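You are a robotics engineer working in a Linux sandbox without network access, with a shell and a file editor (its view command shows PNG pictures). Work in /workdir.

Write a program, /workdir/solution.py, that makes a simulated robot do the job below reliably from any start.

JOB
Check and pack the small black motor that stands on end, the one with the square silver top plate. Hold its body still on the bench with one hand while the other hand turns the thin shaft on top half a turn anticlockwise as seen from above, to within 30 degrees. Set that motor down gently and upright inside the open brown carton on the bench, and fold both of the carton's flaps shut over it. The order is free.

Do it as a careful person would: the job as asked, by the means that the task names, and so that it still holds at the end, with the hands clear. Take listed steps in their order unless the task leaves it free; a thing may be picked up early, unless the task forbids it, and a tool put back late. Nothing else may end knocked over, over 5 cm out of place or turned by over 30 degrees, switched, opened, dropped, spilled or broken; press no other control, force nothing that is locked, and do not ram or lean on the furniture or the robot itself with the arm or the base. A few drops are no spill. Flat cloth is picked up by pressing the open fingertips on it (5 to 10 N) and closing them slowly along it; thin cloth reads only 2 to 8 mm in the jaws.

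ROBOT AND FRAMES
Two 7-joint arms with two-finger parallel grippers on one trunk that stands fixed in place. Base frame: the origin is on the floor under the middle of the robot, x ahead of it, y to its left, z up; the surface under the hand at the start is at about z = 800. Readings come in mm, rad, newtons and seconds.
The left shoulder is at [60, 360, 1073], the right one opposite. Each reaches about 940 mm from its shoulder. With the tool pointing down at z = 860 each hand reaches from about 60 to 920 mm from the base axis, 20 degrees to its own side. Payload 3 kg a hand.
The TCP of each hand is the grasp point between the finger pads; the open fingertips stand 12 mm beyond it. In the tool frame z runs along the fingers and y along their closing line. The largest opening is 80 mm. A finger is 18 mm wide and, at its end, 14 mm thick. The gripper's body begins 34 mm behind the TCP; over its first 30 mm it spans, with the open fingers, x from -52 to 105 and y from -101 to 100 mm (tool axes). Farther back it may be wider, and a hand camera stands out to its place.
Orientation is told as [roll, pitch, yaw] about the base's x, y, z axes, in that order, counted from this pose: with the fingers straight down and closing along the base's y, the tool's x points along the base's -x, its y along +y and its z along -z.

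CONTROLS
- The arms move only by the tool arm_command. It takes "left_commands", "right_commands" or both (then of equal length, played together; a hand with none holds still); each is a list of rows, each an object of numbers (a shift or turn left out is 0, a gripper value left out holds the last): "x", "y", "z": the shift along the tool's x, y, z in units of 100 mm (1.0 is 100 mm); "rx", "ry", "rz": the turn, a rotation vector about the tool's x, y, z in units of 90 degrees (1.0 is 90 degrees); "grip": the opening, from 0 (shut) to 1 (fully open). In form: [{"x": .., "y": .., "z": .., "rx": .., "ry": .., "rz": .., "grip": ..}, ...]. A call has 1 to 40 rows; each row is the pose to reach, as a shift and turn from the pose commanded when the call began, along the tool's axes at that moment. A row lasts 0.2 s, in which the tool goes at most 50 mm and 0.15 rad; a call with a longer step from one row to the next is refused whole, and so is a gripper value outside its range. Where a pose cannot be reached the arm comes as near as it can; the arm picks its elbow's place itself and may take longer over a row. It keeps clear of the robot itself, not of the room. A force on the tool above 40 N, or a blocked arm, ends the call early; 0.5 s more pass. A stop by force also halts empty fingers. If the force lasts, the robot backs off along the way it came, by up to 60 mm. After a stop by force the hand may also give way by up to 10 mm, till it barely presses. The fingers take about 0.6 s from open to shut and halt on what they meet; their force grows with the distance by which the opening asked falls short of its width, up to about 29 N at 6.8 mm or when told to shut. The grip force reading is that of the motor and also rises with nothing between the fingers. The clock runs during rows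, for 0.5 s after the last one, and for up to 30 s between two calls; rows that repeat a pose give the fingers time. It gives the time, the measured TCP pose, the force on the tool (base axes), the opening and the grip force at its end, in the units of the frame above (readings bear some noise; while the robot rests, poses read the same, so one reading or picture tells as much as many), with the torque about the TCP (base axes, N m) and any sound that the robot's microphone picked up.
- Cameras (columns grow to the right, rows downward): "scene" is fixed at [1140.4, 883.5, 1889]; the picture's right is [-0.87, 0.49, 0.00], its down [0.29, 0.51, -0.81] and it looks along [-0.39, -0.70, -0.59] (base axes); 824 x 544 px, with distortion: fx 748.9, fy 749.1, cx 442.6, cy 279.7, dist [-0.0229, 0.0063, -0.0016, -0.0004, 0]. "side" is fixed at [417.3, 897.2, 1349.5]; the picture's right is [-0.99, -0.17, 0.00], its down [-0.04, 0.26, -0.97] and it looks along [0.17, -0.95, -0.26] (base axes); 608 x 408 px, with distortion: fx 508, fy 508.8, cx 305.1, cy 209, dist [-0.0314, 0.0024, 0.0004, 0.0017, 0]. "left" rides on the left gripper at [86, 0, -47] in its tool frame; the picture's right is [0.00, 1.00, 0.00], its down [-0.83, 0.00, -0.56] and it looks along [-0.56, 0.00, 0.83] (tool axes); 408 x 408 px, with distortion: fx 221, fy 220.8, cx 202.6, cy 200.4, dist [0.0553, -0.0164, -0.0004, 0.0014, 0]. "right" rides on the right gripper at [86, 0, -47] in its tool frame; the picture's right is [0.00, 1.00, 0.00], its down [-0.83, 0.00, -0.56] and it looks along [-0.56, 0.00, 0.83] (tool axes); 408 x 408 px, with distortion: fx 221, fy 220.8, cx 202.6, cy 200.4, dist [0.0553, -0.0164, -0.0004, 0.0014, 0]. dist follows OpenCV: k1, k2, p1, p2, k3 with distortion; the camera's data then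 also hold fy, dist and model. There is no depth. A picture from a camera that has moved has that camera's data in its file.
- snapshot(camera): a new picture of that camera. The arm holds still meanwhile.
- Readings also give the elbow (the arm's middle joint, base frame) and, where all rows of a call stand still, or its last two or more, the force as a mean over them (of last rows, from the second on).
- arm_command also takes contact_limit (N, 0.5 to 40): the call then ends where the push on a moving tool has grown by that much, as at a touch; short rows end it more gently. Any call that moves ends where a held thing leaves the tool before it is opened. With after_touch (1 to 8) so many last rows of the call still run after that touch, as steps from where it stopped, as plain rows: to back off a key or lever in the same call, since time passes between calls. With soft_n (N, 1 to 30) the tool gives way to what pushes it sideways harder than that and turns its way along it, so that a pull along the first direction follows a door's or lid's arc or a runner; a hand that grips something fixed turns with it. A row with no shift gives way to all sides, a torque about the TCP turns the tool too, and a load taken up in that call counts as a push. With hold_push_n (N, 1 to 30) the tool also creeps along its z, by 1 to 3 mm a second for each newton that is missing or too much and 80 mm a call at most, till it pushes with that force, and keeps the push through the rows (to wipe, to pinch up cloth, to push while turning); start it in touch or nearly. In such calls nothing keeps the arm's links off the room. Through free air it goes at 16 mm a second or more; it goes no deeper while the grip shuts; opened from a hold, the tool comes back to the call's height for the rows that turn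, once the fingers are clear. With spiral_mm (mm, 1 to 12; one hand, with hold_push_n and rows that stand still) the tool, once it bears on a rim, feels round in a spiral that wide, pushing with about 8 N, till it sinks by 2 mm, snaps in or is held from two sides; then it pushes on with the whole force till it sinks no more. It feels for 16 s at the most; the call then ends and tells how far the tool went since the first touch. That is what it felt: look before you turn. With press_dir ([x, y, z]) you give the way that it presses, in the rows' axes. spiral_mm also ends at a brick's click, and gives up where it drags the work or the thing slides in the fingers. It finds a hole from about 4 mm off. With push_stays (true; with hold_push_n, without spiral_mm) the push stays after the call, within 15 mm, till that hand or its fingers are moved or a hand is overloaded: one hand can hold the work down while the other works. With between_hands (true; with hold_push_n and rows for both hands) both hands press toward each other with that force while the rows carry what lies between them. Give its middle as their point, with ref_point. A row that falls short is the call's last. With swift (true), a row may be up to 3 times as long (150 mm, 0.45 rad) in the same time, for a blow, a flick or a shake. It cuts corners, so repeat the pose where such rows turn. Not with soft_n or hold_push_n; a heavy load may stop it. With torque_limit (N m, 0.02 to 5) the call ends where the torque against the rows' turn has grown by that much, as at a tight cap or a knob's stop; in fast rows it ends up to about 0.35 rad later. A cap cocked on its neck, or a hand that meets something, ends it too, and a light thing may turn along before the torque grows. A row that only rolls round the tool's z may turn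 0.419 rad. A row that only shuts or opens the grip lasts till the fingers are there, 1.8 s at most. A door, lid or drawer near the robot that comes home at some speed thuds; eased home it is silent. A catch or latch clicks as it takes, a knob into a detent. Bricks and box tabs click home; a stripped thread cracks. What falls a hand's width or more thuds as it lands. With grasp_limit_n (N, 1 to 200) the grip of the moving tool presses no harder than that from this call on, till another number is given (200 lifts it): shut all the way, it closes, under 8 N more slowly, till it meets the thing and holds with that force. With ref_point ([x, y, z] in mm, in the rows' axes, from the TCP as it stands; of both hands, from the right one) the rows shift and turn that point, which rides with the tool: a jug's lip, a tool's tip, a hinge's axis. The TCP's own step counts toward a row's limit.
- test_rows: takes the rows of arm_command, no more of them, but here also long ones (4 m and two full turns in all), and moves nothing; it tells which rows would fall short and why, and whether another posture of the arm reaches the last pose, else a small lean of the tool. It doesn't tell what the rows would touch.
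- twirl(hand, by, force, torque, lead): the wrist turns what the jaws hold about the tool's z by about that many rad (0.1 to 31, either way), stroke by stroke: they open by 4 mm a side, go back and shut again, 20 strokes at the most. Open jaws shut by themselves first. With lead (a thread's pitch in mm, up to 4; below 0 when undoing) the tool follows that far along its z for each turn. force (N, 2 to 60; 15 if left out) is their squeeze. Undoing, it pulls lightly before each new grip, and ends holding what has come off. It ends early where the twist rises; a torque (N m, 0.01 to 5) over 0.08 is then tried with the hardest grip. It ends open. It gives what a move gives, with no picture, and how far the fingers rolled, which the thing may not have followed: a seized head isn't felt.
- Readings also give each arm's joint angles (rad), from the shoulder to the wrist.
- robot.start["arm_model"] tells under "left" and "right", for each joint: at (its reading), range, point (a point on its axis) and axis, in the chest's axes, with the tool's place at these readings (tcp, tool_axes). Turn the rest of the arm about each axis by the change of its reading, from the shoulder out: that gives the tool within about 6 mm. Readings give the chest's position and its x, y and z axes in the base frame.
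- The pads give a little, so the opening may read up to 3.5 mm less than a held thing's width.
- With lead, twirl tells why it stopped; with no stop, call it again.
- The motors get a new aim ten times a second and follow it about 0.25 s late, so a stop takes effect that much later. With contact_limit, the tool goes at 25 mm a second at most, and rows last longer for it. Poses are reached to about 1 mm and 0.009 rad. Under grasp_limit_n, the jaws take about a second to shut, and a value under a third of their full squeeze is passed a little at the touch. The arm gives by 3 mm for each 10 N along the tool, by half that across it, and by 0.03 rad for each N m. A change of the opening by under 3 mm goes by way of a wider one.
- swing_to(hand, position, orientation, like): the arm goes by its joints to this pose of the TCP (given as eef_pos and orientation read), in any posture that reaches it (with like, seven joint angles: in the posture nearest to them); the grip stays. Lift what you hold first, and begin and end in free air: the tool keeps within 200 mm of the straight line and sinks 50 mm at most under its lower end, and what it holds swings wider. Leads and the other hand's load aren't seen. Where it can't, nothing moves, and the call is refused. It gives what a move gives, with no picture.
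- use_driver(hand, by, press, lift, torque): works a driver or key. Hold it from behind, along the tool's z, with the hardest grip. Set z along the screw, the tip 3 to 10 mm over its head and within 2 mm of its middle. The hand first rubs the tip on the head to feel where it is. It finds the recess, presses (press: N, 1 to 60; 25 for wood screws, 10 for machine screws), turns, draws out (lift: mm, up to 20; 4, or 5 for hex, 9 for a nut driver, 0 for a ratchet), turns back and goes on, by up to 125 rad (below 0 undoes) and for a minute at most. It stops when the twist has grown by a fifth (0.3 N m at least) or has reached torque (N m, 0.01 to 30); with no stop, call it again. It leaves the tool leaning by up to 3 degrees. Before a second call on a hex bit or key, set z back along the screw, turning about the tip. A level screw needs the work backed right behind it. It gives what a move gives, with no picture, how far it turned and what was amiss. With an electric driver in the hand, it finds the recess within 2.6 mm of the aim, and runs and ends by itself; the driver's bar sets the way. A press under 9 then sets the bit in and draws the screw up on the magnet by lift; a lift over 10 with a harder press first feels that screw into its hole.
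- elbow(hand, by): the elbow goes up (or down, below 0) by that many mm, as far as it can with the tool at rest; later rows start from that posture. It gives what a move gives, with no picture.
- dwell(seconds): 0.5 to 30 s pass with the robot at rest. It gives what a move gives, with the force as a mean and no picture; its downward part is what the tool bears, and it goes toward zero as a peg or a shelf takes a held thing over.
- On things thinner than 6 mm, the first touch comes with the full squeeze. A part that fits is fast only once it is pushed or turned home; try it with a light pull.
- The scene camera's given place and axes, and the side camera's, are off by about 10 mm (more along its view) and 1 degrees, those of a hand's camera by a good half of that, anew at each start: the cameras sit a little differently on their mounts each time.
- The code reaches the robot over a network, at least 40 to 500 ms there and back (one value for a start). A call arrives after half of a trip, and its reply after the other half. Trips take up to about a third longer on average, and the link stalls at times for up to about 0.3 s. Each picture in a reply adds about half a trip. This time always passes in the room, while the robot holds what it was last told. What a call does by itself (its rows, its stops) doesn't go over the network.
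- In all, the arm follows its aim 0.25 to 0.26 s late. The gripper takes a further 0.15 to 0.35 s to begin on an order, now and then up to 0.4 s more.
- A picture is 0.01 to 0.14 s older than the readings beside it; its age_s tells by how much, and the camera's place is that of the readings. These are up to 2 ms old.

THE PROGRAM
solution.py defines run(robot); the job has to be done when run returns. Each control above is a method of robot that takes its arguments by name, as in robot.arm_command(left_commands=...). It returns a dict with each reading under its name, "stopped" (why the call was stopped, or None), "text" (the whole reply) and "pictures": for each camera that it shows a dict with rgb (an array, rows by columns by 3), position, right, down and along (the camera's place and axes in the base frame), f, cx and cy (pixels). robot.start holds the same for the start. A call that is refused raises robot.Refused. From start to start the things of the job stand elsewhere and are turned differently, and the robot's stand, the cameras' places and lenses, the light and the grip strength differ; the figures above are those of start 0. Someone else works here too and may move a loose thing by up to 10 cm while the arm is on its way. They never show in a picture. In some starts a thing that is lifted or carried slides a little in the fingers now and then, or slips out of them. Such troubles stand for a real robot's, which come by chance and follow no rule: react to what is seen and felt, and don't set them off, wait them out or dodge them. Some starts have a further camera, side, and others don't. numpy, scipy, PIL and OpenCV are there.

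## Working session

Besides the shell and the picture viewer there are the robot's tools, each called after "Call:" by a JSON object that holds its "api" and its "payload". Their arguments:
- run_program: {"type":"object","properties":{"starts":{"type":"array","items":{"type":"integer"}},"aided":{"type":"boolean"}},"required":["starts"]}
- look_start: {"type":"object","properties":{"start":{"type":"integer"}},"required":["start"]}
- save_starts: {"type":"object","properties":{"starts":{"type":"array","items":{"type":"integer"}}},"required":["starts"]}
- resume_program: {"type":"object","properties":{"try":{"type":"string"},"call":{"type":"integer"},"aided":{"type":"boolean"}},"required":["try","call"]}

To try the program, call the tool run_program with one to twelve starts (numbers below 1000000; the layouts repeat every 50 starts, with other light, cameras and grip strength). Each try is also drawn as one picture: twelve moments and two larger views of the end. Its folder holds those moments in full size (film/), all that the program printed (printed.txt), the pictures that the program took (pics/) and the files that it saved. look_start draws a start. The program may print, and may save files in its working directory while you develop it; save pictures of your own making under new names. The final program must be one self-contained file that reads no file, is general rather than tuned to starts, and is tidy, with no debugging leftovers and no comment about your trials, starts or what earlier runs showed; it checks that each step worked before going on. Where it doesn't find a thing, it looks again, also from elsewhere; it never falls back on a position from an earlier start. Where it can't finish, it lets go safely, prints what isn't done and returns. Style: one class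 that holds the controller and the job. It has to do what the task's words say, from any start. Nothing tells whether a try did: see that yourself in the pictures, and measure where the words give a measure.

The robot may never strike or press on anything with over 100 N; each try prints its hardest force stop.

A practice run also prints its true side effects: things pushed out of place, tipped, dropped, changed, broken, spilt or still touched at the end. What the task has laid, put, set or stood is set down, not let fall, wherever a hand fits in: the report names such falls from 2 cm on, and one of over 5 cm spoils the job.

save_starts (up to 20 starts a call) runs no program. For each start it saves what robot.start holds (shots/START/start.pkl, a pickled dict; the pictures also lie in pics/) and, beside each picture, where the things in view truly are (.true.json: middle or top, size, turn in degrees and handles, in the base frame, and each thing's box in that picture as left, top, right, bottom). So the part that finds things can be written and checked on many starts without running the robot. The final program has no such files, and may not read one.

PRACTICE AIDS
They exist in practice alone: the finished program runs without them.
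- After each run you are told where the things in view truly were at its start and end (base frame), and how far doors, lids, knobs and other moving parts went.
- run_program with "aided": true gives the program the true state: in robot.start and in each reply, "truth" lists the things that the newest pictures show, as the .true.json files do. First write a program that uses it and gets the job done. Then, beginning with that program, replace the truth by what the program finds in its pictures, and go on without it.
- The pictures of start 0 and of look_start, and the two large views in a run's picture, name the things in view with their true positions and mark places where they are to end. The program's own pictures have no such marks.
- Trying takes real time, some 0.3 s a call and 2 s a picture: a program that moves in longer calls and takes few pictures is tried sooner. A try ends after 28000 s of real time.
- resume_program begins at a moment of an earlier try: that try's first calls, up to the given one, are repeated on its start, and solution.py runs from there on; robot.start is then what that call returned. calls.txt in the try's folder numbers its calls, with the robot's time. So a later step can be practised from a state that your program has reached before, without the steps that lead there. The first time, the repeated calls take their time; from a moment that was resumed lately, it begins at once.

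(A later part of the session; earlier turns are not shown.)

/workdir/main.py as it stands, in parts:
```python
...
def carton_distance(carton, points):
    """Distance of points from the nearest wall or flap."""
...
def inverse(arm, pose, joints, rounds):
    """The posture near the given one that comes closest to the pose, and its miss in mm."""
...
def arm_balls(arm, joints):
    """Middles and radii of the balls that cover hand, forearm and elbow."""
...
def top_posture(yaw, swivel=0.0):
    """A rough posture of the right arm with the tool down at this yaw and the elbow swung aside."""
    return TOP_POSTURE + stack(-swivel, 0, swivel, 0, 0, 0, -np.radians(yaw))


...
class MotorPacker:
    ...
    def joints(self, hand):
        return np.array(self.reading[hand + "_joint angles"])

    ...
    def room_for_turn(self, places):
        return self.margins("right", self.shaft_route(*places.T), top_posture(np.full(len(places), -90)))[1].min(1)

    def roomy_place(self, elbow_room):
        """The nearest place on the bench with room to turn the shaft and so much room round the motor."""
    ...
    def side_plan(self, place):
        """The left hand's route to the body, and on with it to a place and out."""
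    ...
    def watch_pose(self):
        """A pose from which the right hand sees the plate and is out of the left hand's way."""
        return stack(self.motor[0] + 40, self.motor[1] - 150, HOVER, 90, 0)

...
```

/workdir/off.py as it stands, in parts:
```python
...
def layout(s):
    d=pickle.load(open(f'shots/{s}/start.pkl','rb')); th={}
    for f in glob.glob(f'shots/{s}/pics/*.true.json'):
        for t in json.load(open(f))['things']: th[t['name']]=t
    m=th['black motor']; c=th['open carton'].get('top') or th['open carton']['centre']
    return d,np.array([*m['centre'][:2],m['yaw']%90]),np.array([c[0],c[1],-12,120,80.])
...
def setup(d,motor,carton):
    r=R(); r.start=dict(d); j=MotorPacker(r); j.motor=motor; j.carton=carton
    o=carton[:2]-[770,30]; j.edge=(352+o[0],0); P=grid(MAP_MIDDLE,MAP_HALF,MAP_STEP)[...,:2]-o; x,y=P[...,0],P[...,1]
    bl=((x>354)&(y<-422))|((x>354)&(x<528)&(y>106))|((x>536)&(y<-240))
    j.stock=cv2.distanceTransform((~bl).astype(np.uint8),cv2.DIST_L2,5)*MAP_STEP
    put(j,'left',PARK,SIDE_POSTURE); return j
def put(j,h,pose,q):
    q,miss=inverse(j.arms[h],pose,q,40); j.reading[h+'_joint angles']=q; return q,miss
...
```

```bash
cd /workdir; grep -v dwell runs/012_start0/printed.txt | sed -e 's/ \["stopped.*//' -e 's/; the commanded.*//' | cut -c1-200 | head -190
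```

```text
1 arm_c l 2.2 [379.7, 400.0, 1331.2] [-0.002, 0.0, 0.0] F [1.2, -0.2, 0.7] T [0.01, 0.01, 0.01] gap 80.1 q [0.15, -0.65, -0.16, 2.0, -0.1, 1.79, 0.0]   
2 swing l 6.4 [379.9, 399.8, 1329.8] [0.005, 1.394, 2.972] F [0.4, -0.7, -1.0] T [-0.03, 0.04, 0.03] gap 80.1 q [-0.17, -0.94, -0.37, 2.52, -2.13, -0.57, -1.37]   
3 arm_c r 7.3 [447.1, -188.5, 1353.8] [0.0, 0.0, 0.0] F [0.6, 0.0, 0.1] T [0.0, 0.0, -0.01] gap 80.2 q [0.2, -0.33, 0.16, 1.68, 0.05, 1.78, 0.37]   
4 swing r 12.3 [399.9, -250.1, 1329.8] [0.0, 0.594, -3.14] F [1.0, 0.0, 0.4] T [-0.03, 0.03, 0.02] gap 80.2 q [0.27, -0.92, 0.08, 2.37, -0.13, 1.12, -2.78]   
6 snap 0 [472.0, -313.0, 862.0] -4.0 [770.0, 30.0, 804.0] 78.0
7 arm_c r 16.9 [690.3, -40.7, 1369.7] [0.0, 0.594, -3.142] F [-0.1, -0.1, -0.2] T [0.03, 0.02, -0.04] gap 80.2 q [0.3, 0.28, 0.3, 1.14, -0.42, 1.24, -2.53]   
9 snap 1 [472.0, -313.0, 862.0] -4.0 [770.0, 30.0, 804.0] 78.0
10 arm_c r 23.7 [430.1, -299.3, 1280.2] [-0.002, -0.258, 0.786] F [0.8, 0.8, -0.5] T [-0.01, 0.0, 0.01] gap 80.2 q [-0.0, -0.68, 0.05, 2.22, 0.21, 1.41, -0.76]   
12 snap 2 [472.0, -313.0, 862.0] -4.0 [770.0, 30.0, 804.0] 78.0
    find_plate [469.4, -315.4, 86.4]
13 arm_c r 29.6 [469.6, -315.3, 1223.1] [0.0, 0.003, -3.138] F [0.1, 0.8, 0.0] T [0.01, 0.01, 0.0] gap 80.2 q [0.48, -0.49, -0.29, 2.15, -0.14, 1.46, -2.91]   
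15 snap 3 [472.0, -313.0, 862.0] -4.0 [770.0, 30.0, 804.0] 78.0
16 arm_c r 34.1 [469.2, -315.1, 1221.7] [0.0, -0.007, 1.569] F [0.3, 0.4, -0.3] T [0.01, -0.03, 0.02] gap 80.2 q [0.2, -0.47, -0.07, 2.15, -0.03, 1.45, -1.43]   
18 snap 4 [472.0, -313.0, 862.0] -4.0 [770.0, 30.0, 804.0] 78.0
19 arm_c r 38.6 [469.1, -315.4, 1221.6] [-0.002, 0.005, 0.002] F [0.4, -0.2, -0.6] T [0.02, -0.02, -0.02] gap 80.2 q [-0.11, -0.47, 0.17, 2.15, 0.08, 1.46, 0.03]   
21 snap 5 [472.0, -313.0, 862.0] -4.0 [770.0, 30.0, 804.0] 78.0
22 arm_c r 43.0 [469.5, -315.4, 1222.4] [0.002, 0.0, -1.574] F [-0.1, -0.4, -0.1] T [0.0, 0.0, 0.03] gap 80.2 q [-0.4, -0.51, 0.39, 2.15, 0.19, 1.47, 1.5]   
24 snap 6 [472.0, -313.0, 862.0] -4.0 [770.0, 30.0, 804.0] 78.0
    find_plate [469.4, -315.4, 86.4]
    find_plate None
    find_plate [473.0, -310.2, 86.4]
    find_plate [468.6, -314.9, 86.4]
    find_plate [469.7, -311.0, 86.6]
    find_plate [473.5, -311.8, 86.4]
    find_plate [472.8, -316.0, 86.3]
    calibrate (6, [-1.98, 0.44, -3.02, 0.29, -0.07, 0.41], [471.2, -313.4, 86.0], np.float64(0.18))
    fit_carton [769.5, 32.2, -11.8, 120.6, 80.6]
    carton_match 1.0
    carton_match 0.995
    carton_match 0.931
    carton_match 1.0
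    carton_match 1.0
    carton_match 0.999
    carton_match 1.0
    bench_edge (np.float64(352.0), np.float64(0.0))
25 arm_c r 48.9 [490.4, -389.7, 1222.2] [0.003, -0.002, -0.002] F [0.4, 0.7, -1.5] T [0.0, -0.01, -0.03] gap 80.2 q [-0.16, -0.4, 0.07, 2.1, 0.03, 1.44, -0.09]   
26 arm_c r 52.2 [511.4, -463.0, 1222.3] [0.005, 0.002, 1.574] F [0.4, 0.6, 0.1] T [-0.04, 0.0, -0.03] gap 80.2 q [0.03, -0.31, -0.22, 2.01, -0.07, 1.44, -1.74]   
    plan left 0.8 s [(42, 35), (0, 40), (10, 49), (2, 60), (15, 63)] [[396.0, -276.0, 1222.0, 154.0, 80.0], [399.0, -278.0, 867.0, 154.0, 80.0], [467.0, -311.0, 857.0, 154.0, 80.0], [467.0, -311.0, 85
27 arm_c l 57.5 [396.9, -276.8, 1220.8] [-0.002, 1.398, 2.679] F [0.4, -0.9, 0.4] T [-0.01, -0.05, 0.05] gap 80.1 q [-1.07, -1.28, 1.27, 1.31, -2.18, -0.57, 0.38]   
28 swing l 60.9 [396.2, -276.1, 1221.4] [-0.007, 1.396, 2.672] F [0.3, -0.5, -0.4] T [-0.03, 0.0, -0.05] gap 80.1 q [0.25, 0.28, 1.05, 1.85, -1.92, 0.91, -1.2]   
29 arm_c l 65.3 [398.3, -278.1, 866.7] [0.009, 1.396, 2.695] F [0.1, 0.1, 0.8] T [-0.01, -0.01, 0.01] gap 80.1 q [0.58, 0.9, 0.72, 1.89, -2.49, 1.32, -0.73]   
31 snap 7 [472.0, -313.0, 862.0] -4.0 [770.0, 30.0, 804.0] 78.0
    find_plate [471.1, -313.7, 86.0]
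32 arm_c l 70.3 [467.2, -311.8, 858.1] [0.007, 1.394, 2.695] F [0.5, -1.1, 0.1] T [-0.02, 0.01, -0.01] gap 80.1 q [0.59, 1.03, 0.68, 1.63, -2.55, 1.18, -0.81] 4  
33 arm_c l 72.2 [467.7, -311.3, 858.2] [0.01, 1.396, 2.693] F [0.7, 2.3, -0.5] T [0.0, 0.01, -0.03] gap 63.0 q [0.59, 1.02, 0.68, 1.63, -2.56, 1.17, -0.8]   
34 arm_c r 75.5 [492.1, -388.5, 1222.0] [-0.006, -0.003, 0.002] F [-0.7, -0.5, -0.1] T [0.0, -0.02, 0.03] gap 80.2 q [-0.17, -0.4, 0.09, 2.1, 0.03, 1.44, -0.1]   
35 arm_c r 78.9 [470.8, -312.5, 1222.3] [0.002, 0.007, -1.571] F [-0.9, 0.6, 0.4] T [0.02, 0.03, 0.01] gap 80.2 q [-0.41, -0.51, 0.4, 2.14, 0.2, 1.47, 1.5]   
36 arm_c r 80.6 [470.8, -312.6, 1222.3] [0.002, 0.007, -1.571] F [0.4, -0.3, 0.6] T [0.03, -0.02, -0.04] gap 32.2 q [-0.41, -0.51, 0.4, 2.14, 0.2, 1.47, 1.5]   
37 arm_c r 83.6 [470.3, -314.6, 1006.8] [-0.004, 0.0, -1.571] F [0.4, 0.3, 0.1] T [-0.01, -0.02, -0.01] gap 32.2 q [-0.39, -0.36, 0.5, 2.59, 0.22, 0.89, 1.51]   
38 arm_c r 86.8 [471.5, -313.8, 948.8] [0.004, -0.003, -1.571] F [0.1, 0.7, 0.1] T [0.01, -0.01, 0.01] gap 32.2 q [-0.41, -0.23, 0.54, 2.65, 0.18, 0.7, 1.55] 4 stopped in row 13 (right hand): the forc
Setback: the right hand was stopped: stopped in row 13 (right hand): the force on the tool changed by as much as was asked (hand on the other arm)
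39 arm_c r 88.2 [474.1, -314.1, 950.7] [0.004, -0.003, -1.573] F [8.1, -1.2, 2.4] T [0.05, 0.17, -0.04] gap 54.9 q [-0.41, -0.23, 0.54, 2.64, 0.18, 0.7, 1.56]   
40 arm_c r 91.7 [468.1, -313.0, 1220.4] [-0.002, 0.0, -1.571] F [-0.2, -0.1, -0.7] T [0.0, 0.0, 0.03] gap 56.3 q [-0.38, -0.51, 0.38, 2.15, 0.18, 1.47, 1.51]   
41 arm_c r 95.1 [490.2, -387.3, 1221.0] [0.0, -0.002, 0.0] F [0.1, -0.7, -0.7] T [0.0, 0.02, 0.01] gap 56.3 q [-0.13, -0.4, 0.06, 2.1, 0.02, 1.44, -0.08]   
42 arm_c r 98.4 [510.3, -463.2, 1222.1] [0.0, 0.0, 1.572] F [-0.2, 0.7, -0.5] T [0.02, 0.01, 0.03] gap 56.3 q [0.05, -0.32, -0.23, 2.01, -0.07, 1.44, -1.73]   
43 arm_c l 100.0 [465.0, -312.5, 858.3] [0.009, 1.396, 2.686] F [0.2, 0.7, -0.4] T [0.03, 0.04, -0.01] gap 80.1 q [0.59, 1.02, 0.67, 1.63, -2.56, 1.17, -0.8]   
44 arm_c l 101.5 [401.9, -277.3, 867.2] [0.009, 1.396, 2.695] F [-0.7, -0.3, -0.8] T [0.0, -0.01, 0.0] gap 80.1 q [0.58, 0.89, 0.72, 1.89, -2.49, 1.31, -0.73]   
45 arm_c l 104.1 [394.2, -276.5, 1222.7] [0.011, 1.396, 2.697] F [0.2, 0.2, -0.7] T [-0.02, 0.01, 0.0] gap 80.1 q [0.3, 0.26, 1.0, 1.84, -1.9, 0.9, -1.19]   
46 arm_c l 108.4 [381.5, 399.3, 1330.0] [0.012, 1.398, 2.696] F [-0.7, -0.1, -0.8] T [0.03, 0.02, 0.04] gap 80.1 q [0.41, -1.01, -0.65, 2.35, -2.63, -0.56, -1.07]   
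47 swing l 110.1 [379.9, 399.7, 1330.0] [-0.018, 1.4, 2.946] F [0.5, 0.1, -0.2] T [0.02, 0.0, 0.02] gap 80.1 q [-0.17, -0.95, -0.37, 2.53, -2.12, -0.57, -1.39]   
48 arm_c r 111.5 [511.0, -463.3, 1222.1] [0.0, 0.0, 1.572] F [0.4, -0.4, 0.2] T [-0.03, -0.01, 0.0] gap 80.1 q [0.05, -0.32, -0.24, 2.01, -0.07, 1.44, -1.73]   
49 swing r 113.6 [399.9, -250.0, 1329.9] [0.004, 0.595, -3.14] F [0.5, -0.9, -0.8] T [0.0, -0.01, 0.01] gap 80.1 q [0.26, -0.92, 0.09, 2.37, -0.13, 1.12, -2.78]   
51 snap 8 [469.0, -314.0, 862.0] -4.0 [770.0, 30.0, 804.0] 78.0
52 arm_c r 117.7 [689.1, -38.8, 1369.7] [0.0, 0.594, 3.14] F [0.7, 0.5, -0.7] T [0.03, 0.04, -0.03] gap 80.1 q [0.3, 0.28, 0.31, 1.13, -0.42, 1.25, -2.52]   
54 snap 9 [469.0, -314.0, 862.0] -4.0 [770.0, 30.0, 804.0] 78.0
55 arm_c r 123.8 [430.9, -300.9, 1280.3] [0.002, -0.262, 0.789] F [-0.2, 0.2, 1.2] T [0.02, 0.0, -0.01] gap 80.1 q [0.0, -0.68, 0.05, 2.22, 0.21, 1.41, -0.76]   
57 snap 10 [469.0, -314.0, 862.0] -4.0 [770.0, 30.0, 804.0] 78.0
    find_plate [467.6, -315.0, 85.4]
58 arm_c r 129.7 [468.1, -315.6, 1222.7] [-0.002, -0.002, -3.14] F [0.5, 0.5, 0.6] T [-0.02, 0.02, 0.02] gap 80.1 q [0.49, -0.49, -0.3, 2.15, -0.14, 1.47, -2.9]   
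60 snap 11 [469.0, -314.0, 862.0] -4.0 [770.0, 30.0, 804.0] 78.0
61 arm_c r 134.2 [468.0, -314.5, 1221.8] [-0.004, -0.002, 1.569] F [0.4, 0.2, 0.6] T [0.0, -0.03, 0.01] gap 80.1 q [0.2, -0.47, -0.07, 2.16, -0.03, 1.45, -1.43]   
63 snap 12 [469.0, -314.0, 862.0] -4.0 [770.0, 30.0, 804.0] 78.0
64 arm_c r 138.7 [466.8, -315.4, 1222.2] [-0.007, 0.0, -0.002] F [0.4, 1.0, -0.5] T [-0.03, 0.0, 0.0] gap 80.1 q [-0.11, -0.48, 0.18, 2.16, 0.08, 1.46, 0.04]   
66 snap 13 [469.0, -314.0, 862.0] -4.0 [770.0, 30.0, 804.0] 78.0
67 arm_c r 143.1 [467.5, -314.1, 1222.2] [0.005, 0.002, -1.569] F [0.1, -0.3, -0.2] T [0.0, -0.01, -0.03] gap 80.1 q [-0.4, -0.52, 0.4, 2.15, 0.2, 1.47, 1.49]   
69 snap 14 [469.0, -314.0, 862.0] -4.0 [770.0, 30.0, 804.0] 78.0
    find_plate [467.6, -315.0, 85.4]
    find_plate None
    find_plate [467.9, -314.7, 85.6]
    find_plate [468.0, -314.8, 85.6]
    find_plate [468.2, -315.0, 85.6]
    find_plate [468.0, -314.9, 85.7]
    find_plate [467.7, -314.9, 85.8]
    calibrate (6, [-0.07, 1.05, -3.25, 0.36, -0.29, 0.19], [468.0, -314.9, 85.8], np.float64(0.18))
    fit_carton [769.8, 31.7, -11.8, 121.0, 80.3]
    carton_match 0.996
    carton_match 0.998
    carton_match 0.935
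    carton_match 1.0
    carton_match 1.0
    carton_match 0.999
    carton_match 1.0
    bench_edge (np.float64(352.0), np.float64(-0.010000000000000009))
70 arm_c r 148.9 [487.9, -390.1, 1221.7] [0.002, 0.005, -0.005] F [-0.1, 0.2, -0.2] T [0.0, 0.02, 0.0] gap 80.1 q [-0.18, -0.41, 0.09, 2.1, 0.04, 1.45, -0.1]   
71 arm_c r 152.2 [507.4, -465.0, 1222.5] [-0.002, -0.002, 1.574] F [-0.3, 0.2, -0.3] T [0.03, 0.03, 0.0] gap 80.1 q [0.01, -0.33, -0.21, 2.02, -0.06, 1.44, -1.75]   
    plan left 0.7 s [(42, 35), (10, 41), (0, 47), (15, 56), (22, 58)] [[384.0, -278.0, 1222.0, 156.0, 80.0], [395.0, -282.0, 867.0, 156.0, 80.0], [463.0, -313.0, 857.0, 156.0, 80.0], [463.0, -313.0, 8
72 arm_c l 157.3 [385.0, -274.5, 1225.1] [0.03, 1.394, 2.752] F [0.4, -0.2, -0.5] T [0.0, -0.02, -0.02] gap 80.1 q [-1.06, -1.12, 1.54, 1.18, -2.86, -0.57, 0.88]   ['left hand out of reach, approached
73 swing l 160.8 [384.7, -277.9, 1221.3] [-0.021, 1.396, 2.7] F [0.0, 0.3, -0.3] T [-0.01, -0.02, -0.02] gap 80.1 q [0.29, 0.28, 1.04, 1.84, -1.89, 0.99, -1.21]   
74 arm_c l 165.2 [394.5, -283.8, 868.3] [0.04, 1.396, 2.761] F [0.5, -0.4, 0.4] T [0.03, -0.01, -0.01] gap 80.1 q [0.61, 0.91, 0.72, 1.86, -2.45, 1.35, -0.74]   
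76 snap 15 [469.0, -314.0, 862.0] -4.0 [770.0, 30.0, 804.0] 78.0
    find_plate [467.6, -315.0, 85.8]
77 arm_c l 170.3 [462.4, -312.3, 857.0] [-0.01, 1.398, 2.71] F [0.5, -0.3, 0.7] T [0.03, -0.01, 0.02] gap 80.1 q [0.62, 1.03, 0.66, 1.62, -2.51, 1.21, -0.81] 4  
78 arm_c l 171.6 [462.7, -312.1, 857.1] [-0.007, 1.398, 2.716] F [0.5, -0.8, -0.2] T [-0.02, -0.07, 0.0] gap 63.6 q [0.62, 1.03, 0.66, 1.62, -2.51, 1.21, -0.81]   
79 arm_c r 175.0 [487.5, -390.0, 1221.0] [-0.007, -0.002, 0.0] F [0.1, -0.1, 0.2] T [-0.03, 0.0, 0.0] gap 80.1 q [-0.16, -0.42, 0.08, 2.11, 0.02, 1.44, -0.09]   
80 arm_c r 178.3 [468.3, -314.0, 1223.2] [-0.001, -0.002, -1.569] F [-0.1, 0.9, -0.7] T [0.0, 0.0, 0.02] gap 80.1 q [-0.41, -0.52, 0.4, 2.14, 0.2, 1.48, 1.49]   
81 arm_c r 179.9 [469.3, -314.5, 1223.1] [-0.001, 0.0, -1.569] F [0.0, -0.4, 0.2] T [-0.02, 0.03, 0.0] gap 32.5 q [-0.41, -0.51, 0.4, 2.14, 0.19, 1.48, 1.49]   
82 arm_c r 182.8 [466.8, -313.3, 1006.7] [-0.001, 0.0, -1.569] F [-0.3, 0.0, -1.0] T [0.05, -0.01, -0.01] gap 32.5 q [-0.39, -0.38, 0.5, 2.6, 0.23, 0.89, 1.51]   
83 arm_c r 185.9 [468.0, -315.4, 946.9] [-0.001, 0.0, -1.569] F [-0.5, -0.4, -0.6] T [0.01, -0.01, -0.03] gap 32.5 q [-0.41, -0.24, 0.54, 2.66, 0.19, 0.7, 1.54] 4  
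84 arm_c r 187.3 [468.5, -315.4, 947.0] [-0.002, 0.0, -1.578] F [2.3, 0.2, 0.4] T [-0.01, -0.01, 0.02] gap 9.8 q [-0.41, -0.24, 0.54, 2.66, 0.19, 0.7, 1.55]   
85 arm_c r 195.0 [468.3, -314.9, 947.1] [0.0, 0.0, 1.569] F [2.6, 4.4, 0.3] T [0.04, -0.01, 0.04] gap 9.8 q [-0.05, -0.21, 0.17, 2.66, 0.06, 0.68, -1.5]   
86 arm_c r 197.2 [468.6, -314.5, 946.9] [0.0, 0.002, 1.567] F [0.5, 0.8, 0.4] T [-0.02, 0.0, -0.01] gap 33.6 q [-0.05, -0.21, 0.17, 2.66, 0.05, 0.69, -1.49]   
87 arm_c r 198.8 [467.2, -316.1, 1007.5] [0.0, 0.002, 1.567] F [0.1, 0.1, -0.4] T [0.02, 0.01, 0.03] gap 33.6 q [-0.04, -0.34, 0.15, 2.6, 0.06, 0.87, -1.51]   
88 arm_c r 201.5 [507.9, -467.4, 1222.0] [0.003, -0.01, 1.578] F [-0.4, -0.5, -0.6] T [0.04, 0.01, 0.01] gap 33.6 q [-0.14, -0.31, -0.09, 2.01, -0.02, 1.44, -1.79]   
89 arm_c l 202.9 [462.5, -312.1, 857.2] [0.002, 1.396, 2.723] F [-0.4, -0.6, 0.6] T [-0.03, 0.02, 0.03] gap 79.9 q [0.62, 1.03, 0.66, 1.62, -2.51, 1.21, -0.81]   
90 arm_c l 204.4 [394.8, -282.9, 865.7] [-0.042, 1.397, 2.686] F [-0.7, -0.6, 0.0] T [0.0, -0.01, 0.02] gap 79.9 q [0.62, 0.91, 0.71, 1.86, -2.44, 1.35, -0.75]   
91 arm_c l 207.0 [384.6, -276.7, 1221.5] [0.005, 1.394, 2.733] F [0.0, 0.4, 0.7] T [-0.01, 0.0, -0.03] gap 79.9 q [0.32, 0.26, 1.01, 1.84, -1.87, 0.98, -1.2]   
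92 arm_c l 211.3 [383.4, 400.3, 1328.2] [0.016, 1.394, 2.735] F [-0.3, 0.3, -1.1] T [0.01, -0.04, 0.0] gap 79.9 q [0.31, -0.97, -0.63, 2.39, -2.48, -0.57, -1.2]   
93 swing l 212.8 [380.1, 400.3, 1329.6] [0.023, 1.394, 2.984] F [0.2, 0.3, -0.3] T [0.0, 0.03, -0.04] gap 79.9 q [-0.18, -0.94, -0.37, 2.52, -2.12, -0.58, -1.38]   
94 arm_c r 214.2 [508.2, -467.4, 1221.3] [0.002, -0.01, 1.578] F [0.9, -0.5, -0.3] T [-0.02, 0.0, 0.02] gap 79.6 q [-0.14, -0.31, -0.09, 2.02, -0.02, 1.44, -1.79]   
95 swing r 216.3 [399.7, -249.9, 1330.8] [0.003, 0.595, -3.14] F [-0.1, -0.3, -0.1] T [-0.03, -0.01, -0.05] gap 79.6 q [0.26, -0.92, 0.09, 2.37, -0.13, 1.12, -2.78]   
97 snap 16 [469.0, -315.0, 862.0] -5.0 [770.0, 30.0, 804.0] 78.0
98 arm_c r 220.3 [689.4, -38.7, 1369.6] [-0.002, 0.595, -3.14] F [-0.6, 0.3, 0.6] T [0.01, -0.02, 0.02] gap 79.6 q [0.3, 0.28, 0.32, 1.14, -0.42, 1.24, -2.52]   
100 snap 17 [469.0, -315.0, 862.0] -5.0 [770.0, 30.0, 804.0] 78.0
101 arm_c r 226.4 [429.2, -299.7, 1280.2] [-0.002, -0.264, 0.784] F [0.1, 0.6, 0.6] T [0.02, -0.03, 0.02] gap 79.6 q [-0.0, -0.69, 0.05, 2.23, 0.21, 1.4, -0.76]   
103 snap 18 [469.0, -315.0, 862.0] -5.0 [770.0, 30.0, 804.0] 78.0
    find_plate [467.9, -315.3, 85.5]
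104 arm_c r 232.3 [468.5, -315.3, 1223.3] [0.0, -0.005, -3.141] F [0.0, -0.1, 0.1] T [0.03, -0.02, -0.02] gap 79.6 q [0.49, -0.49, -0.29, 2.14, -0.13, 1.47, -2.9]   
106 snap 19 [469.0, -315.0, 862.0] -5.0 [770.0, 30.0, 804.0] 78.0
107 arm_c r 236.8 [467.8, -315.5, 1221.6] [-0.006, 0.004, 1.571] F [0.0, 0.3, -0.6] T [0.0, 0.01, 0.0] gap 79.6 q [0.2, -0.47, -0.07, 2.16, -0.04, 1.45, -1.43]   
109 snap 20 [469.0, -315.0, 862.0] -5.0 [770.0, 30.0, 804.0] 78.0
110 arm_c r 241.2 [467.5, -315.1, 1221.6] [0.004, 0.0, 0.002] F [-0.3, 0.6, 0.0] T [0.01, -0.02, 0.0] gap 79.6 q [-0.11, -0.48, 0.17, 2.16, 0.08, 1.46, 0.03]   
112 snap 21 [469.0, -315.0, 862.0] -5.0 [770.0, 30.0, 804.0] 78.0
113 arm_c r 245.7 [467.6, -315.1, 1222.8] [-0.005, -0.002, -1.574] F [0.2, 0.9, 0.1] T [-0.01, -0.01, 0.0] gap 79.6 q [-0.4, -0.51, 0.4, 2.14, 0.19, 1.48, 1.5]   
115 snap 22 [469.0, -315.0, 862.0] -5.0 [770.0, 30.0, 804.0] 78.0
    find_plate [467.9, -315.3, 85.5]
    find_plate None
    find_plate [467.8, -315.3, 85.4]
    find_plate [467.7, -315.3, 85.5]
    find_plate [468.1, -315.5, 85.5]
    find_plate [467.6, -315.3, 85.5]
    find_plate [467.6, -315.2, 85.5]
    calibrate (6, [0.15, 1.23, -3.38, 0.37, -0.32, 0.21], [467.7, -315.3, 85.5], np.float64(0.22))
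    fit_carton [769.9, 32.2, -11.8, 121.1, 80.4]
    carton_match 1.0
    carton_match 0.997
    carton_match 0.931
    carton_match 1.0
    carton_match 1.0
    carton_match 0.999
    carton_match 1.0
    bench_edge (np.float64(352.0), np.float64(0.0))
    plan right 1.2 s [(37, 25), (35, 25), (25, 32), (36, 32), (41, 33)] [[468.0, -315.0, 1222.0, -5.0, -19.0], [468.0, -315.0, 1012.0, -5.0, -19.0], [468.0, -315.0, 922.0, -5.0, -19.0], [468.0, -315.0
116 arm_c r 252.7 [467.5, -315.6, 1222.0] [-0.002, -0.334, -0.08] F [-0.7, 0.7, -0.4] T [0.0, 0.02, 0.02] gap 79.6 q [-0.06, -0.68, 0.15, 2.41, 0.04, 1.08, 0.14]   
117 swing r 253.7 [467.9, -315.5, 1222.0] [-0.002, -0.333, -0.082] F [-0.2, 0.2, 0.1] T [0.0, 0.03, -0.02] gap 79.6 q [0.07, -0.67, 0.05, 2.41, -0.04, 1.08, 0.21]   
118 arm_c r 256.6 [467.4, -314.7, 1011.8] [-0.002, -0.331, -0.073] F [0.0, -0.2, 0.6] T [-0.02, -0.05, 0.02] gap 79.6 q [0.04, -0.47, 0.08, 2.82, -0.06, 0.46, 0.25]   
120 snap 23 [469.0, -315.0, 862.0] -5.0 [770.0, 30.0, 804.0] 78.0
    find_plate [468.2, -314.8, 85.5]
121 arm_c r 262.3 [468.2, -315.1, 922.3] [0.007, -0.335, -0.077] F [-0.4, 0.6, -0.3] T [0.01, -0.01, -0.02] gap 79.6 q [-0.06, -0.2, 0.16, 2.88, -0.17, 0.13, 0.34] 4  
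122 arm_c r 264.2 [468.1, -314.9, 922.3] [0.005, -0.335, -0.078] F [0.2, 0.0, -0.1] T [0.26, 0.06, 0.03] gap 65.9 q [-0.06, -0.2, 0.16, 2.88, -0.17, 0.13, 0.35]   
123 arm_c r 266.5 [468.3, -314.6, 937.7] [-0.004, -0.331, -0.075] F [-0.5, 0.0, -11.5] T [0.03, -0.01, 0.01] gap 65.8 q [-0.03, -0.26, 0.14, 2.88, -0.14, 0.19, 0.32]   
126 snap 24 [469.0, -315.0, 878.0] -4.0 [770.0, 30.0, 804.0] 78.0
127 arm_c r 271.6 [466.8, -316.6, 1150.4] [0.0, -0.333, -0.084] F [0.8, 0.1, -11.3] T [0.0, 0.0, -0.01] gap 65.8 q [0.06, -0.66, 0.06, 2.59, -0.04, 0.89, 0.22]   
128 arm_c r 276.0 [689.8, -307.8, 1153.0] [-0.007, -0.337, 2.006] F [-0.2, -0.7, -11.0] T [-0.02, 0.0, 0.03] gap 65.8 q [0.32, 0.34, -0.41, 1.42, 0.43, 1.58, -2.12]   
130 snap 25 [690.0, -306.0, 1093.0] 115.0 [770.0, 30.0, 900.0] 78.0
    carton_match 0.95
131 arm_c r 283.9 [699.6, -159.7, 1152.2] [0.004, -0.332, 2.011] F [-0.7, 0.9, -11.5] T [-0.01, -0.06, -0.02] gap 65.8 q [0.47, 0.44, -0.36, 1.28, 0.47, 1.55, -1.91] 6  
132 arm_c r 290.2 [708.2, -21.6, 1152.6] [-0.003, -0.337, 2.003] F [0.0, -0.4, -11.7] T [-0.03, 0.0, 0.0] gap 65.8 q [0.53, 0.66, -0.26, 0.94, 0.49, 1.59, -1.68] 6  
134 snap 26 [708.0, -21.0, 1093.0] 115.0 [770.0, 30.0, 900.0] 78.0
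    carton_match 0.989
135 arm_c r 296.3 [725.7, -15.3, 1052.0] [0.004, -0.332, 2.0] F [-0.3, 0.5, -11.3] T [0.03, -0.01, 0.0] gap 65.8 q [0.57, 0.74, -0.29, 1.07, 0.53, 1.41, -1.75] 6  
136 arm_c r 301.0 [742.4, -8.4, 955.8] [-0.003, -0.335, 2.011] F [-1.1, 0.1, -12.3] T [-0.02, 0.0, -0.01] gap 65.8 q [0.54, 0.87, -0.24, 1.08, 0.55, 1.27, -1.81] 6  
137 arm_c r 305.1 [741.8, -8.2, 926.9] [0.002, -0.328, 2.009] F [0.9, 0.1, -8.8] T [-0.05, -0.08, 0.04] gap 65.8 q [0.57, 0.9, -0.28, 1.1, 0.58, 1.24, -1.83] 5 stopped in row 18 (right hand): the forc
139 arm_c r 307.3 [741.5, -8.4, 926.9] [-0.002, -0.328, 2.011] F [-0.3, 0.6, -4.5] T [-0.12, 0.03, 0.01] gap 65.8 q [0.57, 0.9, -0.27, 1.1, 0.58, 1.23, -1.83]   
141 arm_c r 309.3 [741.6, -8.3, 926.9] [0.0, -0.328, 2.009] F [0.1, 1.7, -0.8] T [-0.2, 0.0, 0.0] gap 65.8 q [0.57, 0.9, -0.27, 1.1, 0.58, 1.23, -1.83]   
143 arm_c r 313.0 [741.5, -8.1, 927.0] [0.0, -0.326, 2.011] F [0.1, -0.5, 0.4] T [0.03, 0.01, 0.0] gap 79.8 q [0.57, 0.9, -0.27, 1.1, 0.58, 1.23, -1.83]   
144 arm_c r 316.3 [707.6, -22.3, 1148.2] [0.0, -0.335, 2.002] F [-0.9, 0.7, -0.8] T [0.0, -0.01, -0.01] gap 79.8 q [0.53, 0.66, -0.25, 0.95, 0.49, 1.58, -1.68]   
146 snap 27 [741.0, -8.0, 866.0] 115.0 [770.0, 30.0, 900.0] 78.0
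    find_plate [740.1, -8.0, 25.0]
147 arm_c r 318.4 [707.6, -22.2, 1148.1] [0.0, -0.337, 2.002] F [0.5, -0.2, -0.6] T [-0.03, -0.01, 0.0] gap 79.8 q [0.53, 0.66, -0.25, 0.95, 0.49, 1.58, -1.68]   
148 arm_c r 322.2 [689.2, -310.0, 1152.3] [-0.002, -0.337, 2.011] F [-0.4, 1.1, -1.3] T [-0.01, 0.03, -0.02] gap 79.8 q [0.35, 0.35, -0.45, 1.41, 0.44, 1.59, -2.14]   
149 arm_c r 323.3 [690.0, -307.3, 1222.7] [0.0, -0.328, 2.002] F [-0.5, 0.2, 0.6] T [0.05, -0.01, -0.01] gap 79.8 q [0.3, 0.39, -0.44, 1.18, 0.45, 1.77, -2.07]   
150 arm_c r 324.2 [690.1, -307.3, 1222.5] [0.0, -0.328, 2.002] F [-0.3, 0.3, -0.2] T [0.0, -0.02, 0.0] gap 79.8 q [0.3, 0.39, -0.44, 1.18, 0.45, 1.77, -2.07]   
151 swing r 327.1 [400.3, -250.3, 1330.0] [0.002, 0.59, 3.141] F [0.3, 0.0, -0.4] T [-0.01, 0.03, 0.02] gap 79.8 q [0.27, -0.91, 0.09, 2.37, -0.13, 1.13, -2.78]   
153 snap 28 [741.0, -8.0, 866.0] 115.0 [770.0, 30.0, 804.0] 78.0
154 arm_c r 331.1 [689.3, -39.6, 1371.7] [0.004, 0.597, -3.138] F [0.4, 0.5, 0.1] T [-0.02, 0.0, 0.01] gap 79.8 q [0.31, 0.28, 0.31, 1.13, -0.42, 1.25, -2.53]   
156 snap 29 [741.0, -8.0, 866.0] 115.0 [770.0, 30.0, 804.0] 78.0
157 arm_c r 337.2 [430.0, -298.5, 1279.1] [0.0, -0.26, 0.785] F [-0.2, 0.3, 0.3] T [0.01, 0.0, 0.0] gap 79.8 q [-0.0, -0.68, 0.05, 2.23, 0.21, 1.41, -0.76]   
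159 snap 30 [741.0, -8.0, 866.0] 115.0 [770.0, 30.0, 804.0] 78.0
    fit_carton [770.5, 31.8, -11.9, 121.4, 80.1]
    carton_match 1.0
```

View /workdir/runs/012_start0/film.png

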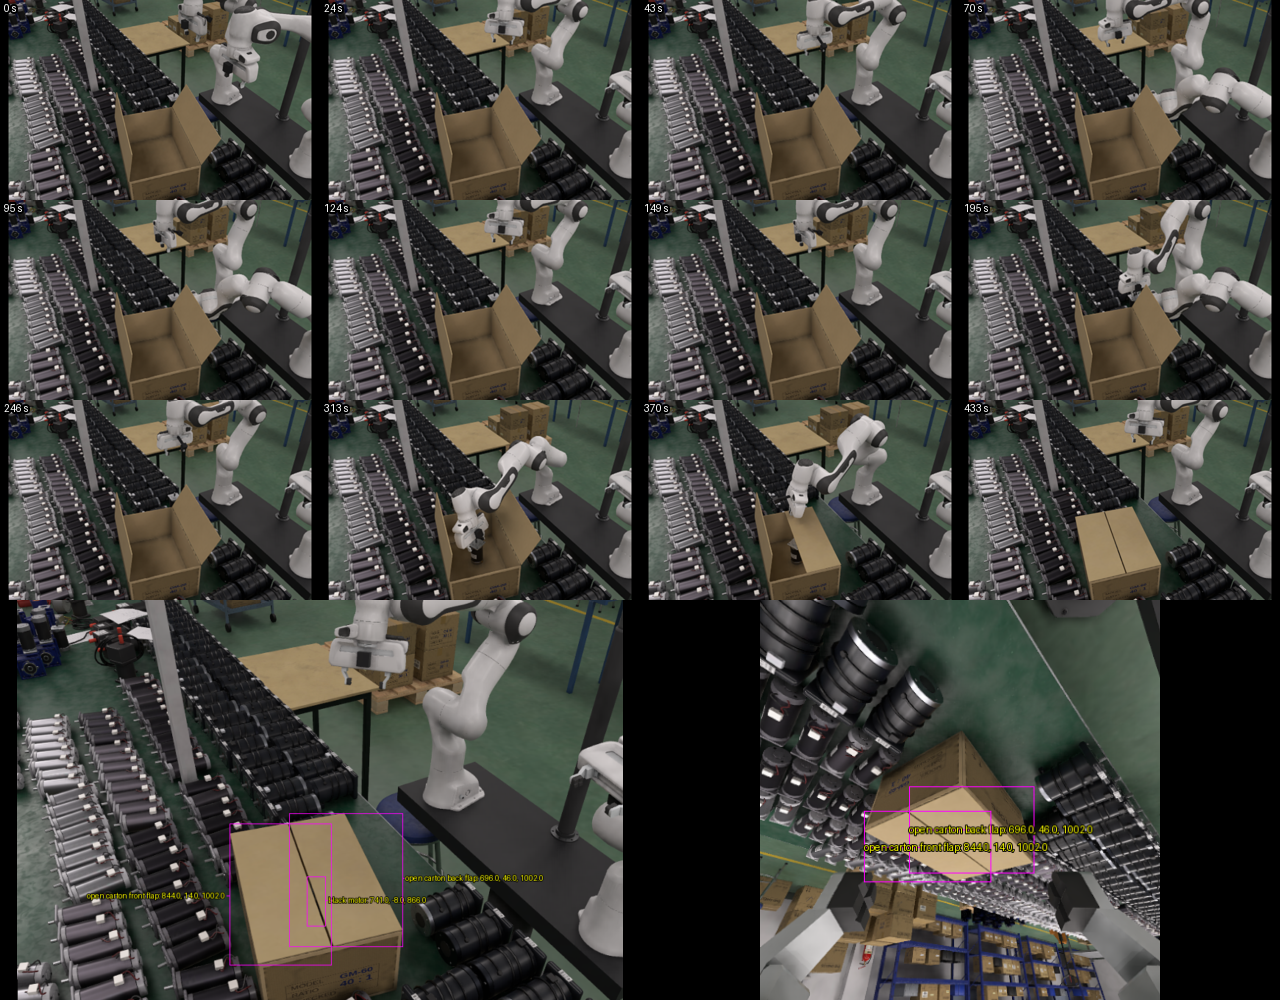

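```bash
cd /workdir; cat > t2.py <<'E'
from off import *
import itertools
np.set_printoptions(precision=2,suppress=True,linewidth=200)
cases=[]
for s in (0,3,4,16,33,22,38,29):
    d,motor,carton=layout(s); j=setup(d,motor,carton)
    if j.room_for_turn(motor[None,:2])[0]<12: j.motor[:2]=j.roomy_place(75)
    put(j,'right',j.watch_pose(),top_posture(90)); r=j.side_plan(j.motor[:2]); cases.append((j,r)); print(s,r[0][0],r[1])
arm=j.arms['left']; seed=np.array([-0.6,0.1,1.0,1.85,-1.9,0.9,-1.2])
for p in [(560,420,1330,215),(600,350,1330,210),(520,450,1300,220),(620,300,1330,200),(650,400,1300,215),(560,350,1330,220)]:
    pose=np.array([*p,80.]); q,miss=inverse(arm,pose,seed,40); out=[]
    for j,r in cases:
        Q=np.linspace(q,r[1],30); M,rad=arm_balls(arm,Q); O,orad=arm_balls(j.arms['right'],j.joints('right'))
        out.append((round((carton_distance(j.carton,M)-rad).min()),round(((cdist(M.reshape(-1,3),O)-orad).min(1).reshape(30,-1)-rad).min())))
    print(p,q,round(miss,2),out)
E
python3 t2.py
```

```text
0 [ 392.95 -275.05 1222.    154.35   80.  ] [ 0.23  0.28  1.09  1.85 -1.92  0.94 -1.2 ]
3 [ 221.97 -132.93 1222.    138.77   80.  ] [ 1.77 -0.51 -0.34  2.5  -1.93  0.83 -1.13]
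4 [ 388.68 -198.18 1222.    166.93   80.  ] [ 0.79 -0.    0.44  2.03 -1.66  0.98 -1.14]
16 [ 318.82 -225.98 1222.    129.85   80.  ] [ 1.65 -0.11 -0.49  2.08 -2.26  0.38 -0.85]
33 [ 360.08 -305.09 1222.    133.4    80.  ] [ 0.81  0.18  0.35  1.79 -2.1   0.41 -1.  ]
22 [ 265.41 -172.48 1222.    166.71   80.  ] [ 1.39 -0.16  0.1   2.2  -1.54  1.2  -1.13]
38 [ 257.28 -173.6  1222.    156.21   80.  ] [ 1.35 -0.24  0.09  2.29 -1.65  0.99 -1.11]
29 [ 223.43 -183.45 1222.    143.98   80.  ] [ 1.38 -0.29  0.05  2.33 -1.78  0.8  -1.08]
(560, 420, 1330, 215) [-0.67 -0.67  0.42  2.4  -1.35  0.22 -1.49] 0.0 [(44, 88), (97, 167), (111, 89), (113, 162), (123, 114), (77, 91), (77, 108), (102, 143)]
(600, 350, 1330, 210) [-0.67 -0.59  0.56  2.29 -1.33  0.27 -1.46] 0.0 [(52, 88), (106, 167), (114, 89), (119, 162), (126, 114), (83, 89), (83, 107), (107, 143)]
(520, 450, 1300, 220) [-0.67 -0.77  0.37  2.53 -1.43  0.24 -1.4 ] 0.0 [(37, 88), (90, 167), (111, 89), (110, 162), (122, 114), (72, 92), (72, 108), (96, 143)]
(620, 300, 1330, 200) [-0.69 -0.53  0.62  2.22 -1.42  0.15 -1.39] 0.0 [(56, 88), (110, 167), (115, 89), (120, 162), (127, 114), (89, 87), (87, 105), (109, 143)]
(650, 400, 1300, 215) [-0.84 -0.41  0.7   2.17 -1.53  0.36 -1.26] 0.0 [(49, 88), (96, 166), (93, 89), (105, 162), (106, 114), (78, 87), (75, 106), (87, 143)]
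(560, 350, 1330, 220) [-0.57 -0.7   0.56  2.37 -1.17  0.51 -1.52] 0.0 [(58, 88), (112, 167), (126, 89), (126, 162), (136, 114), (87, 91), (88, 108), (118, 143)]
```

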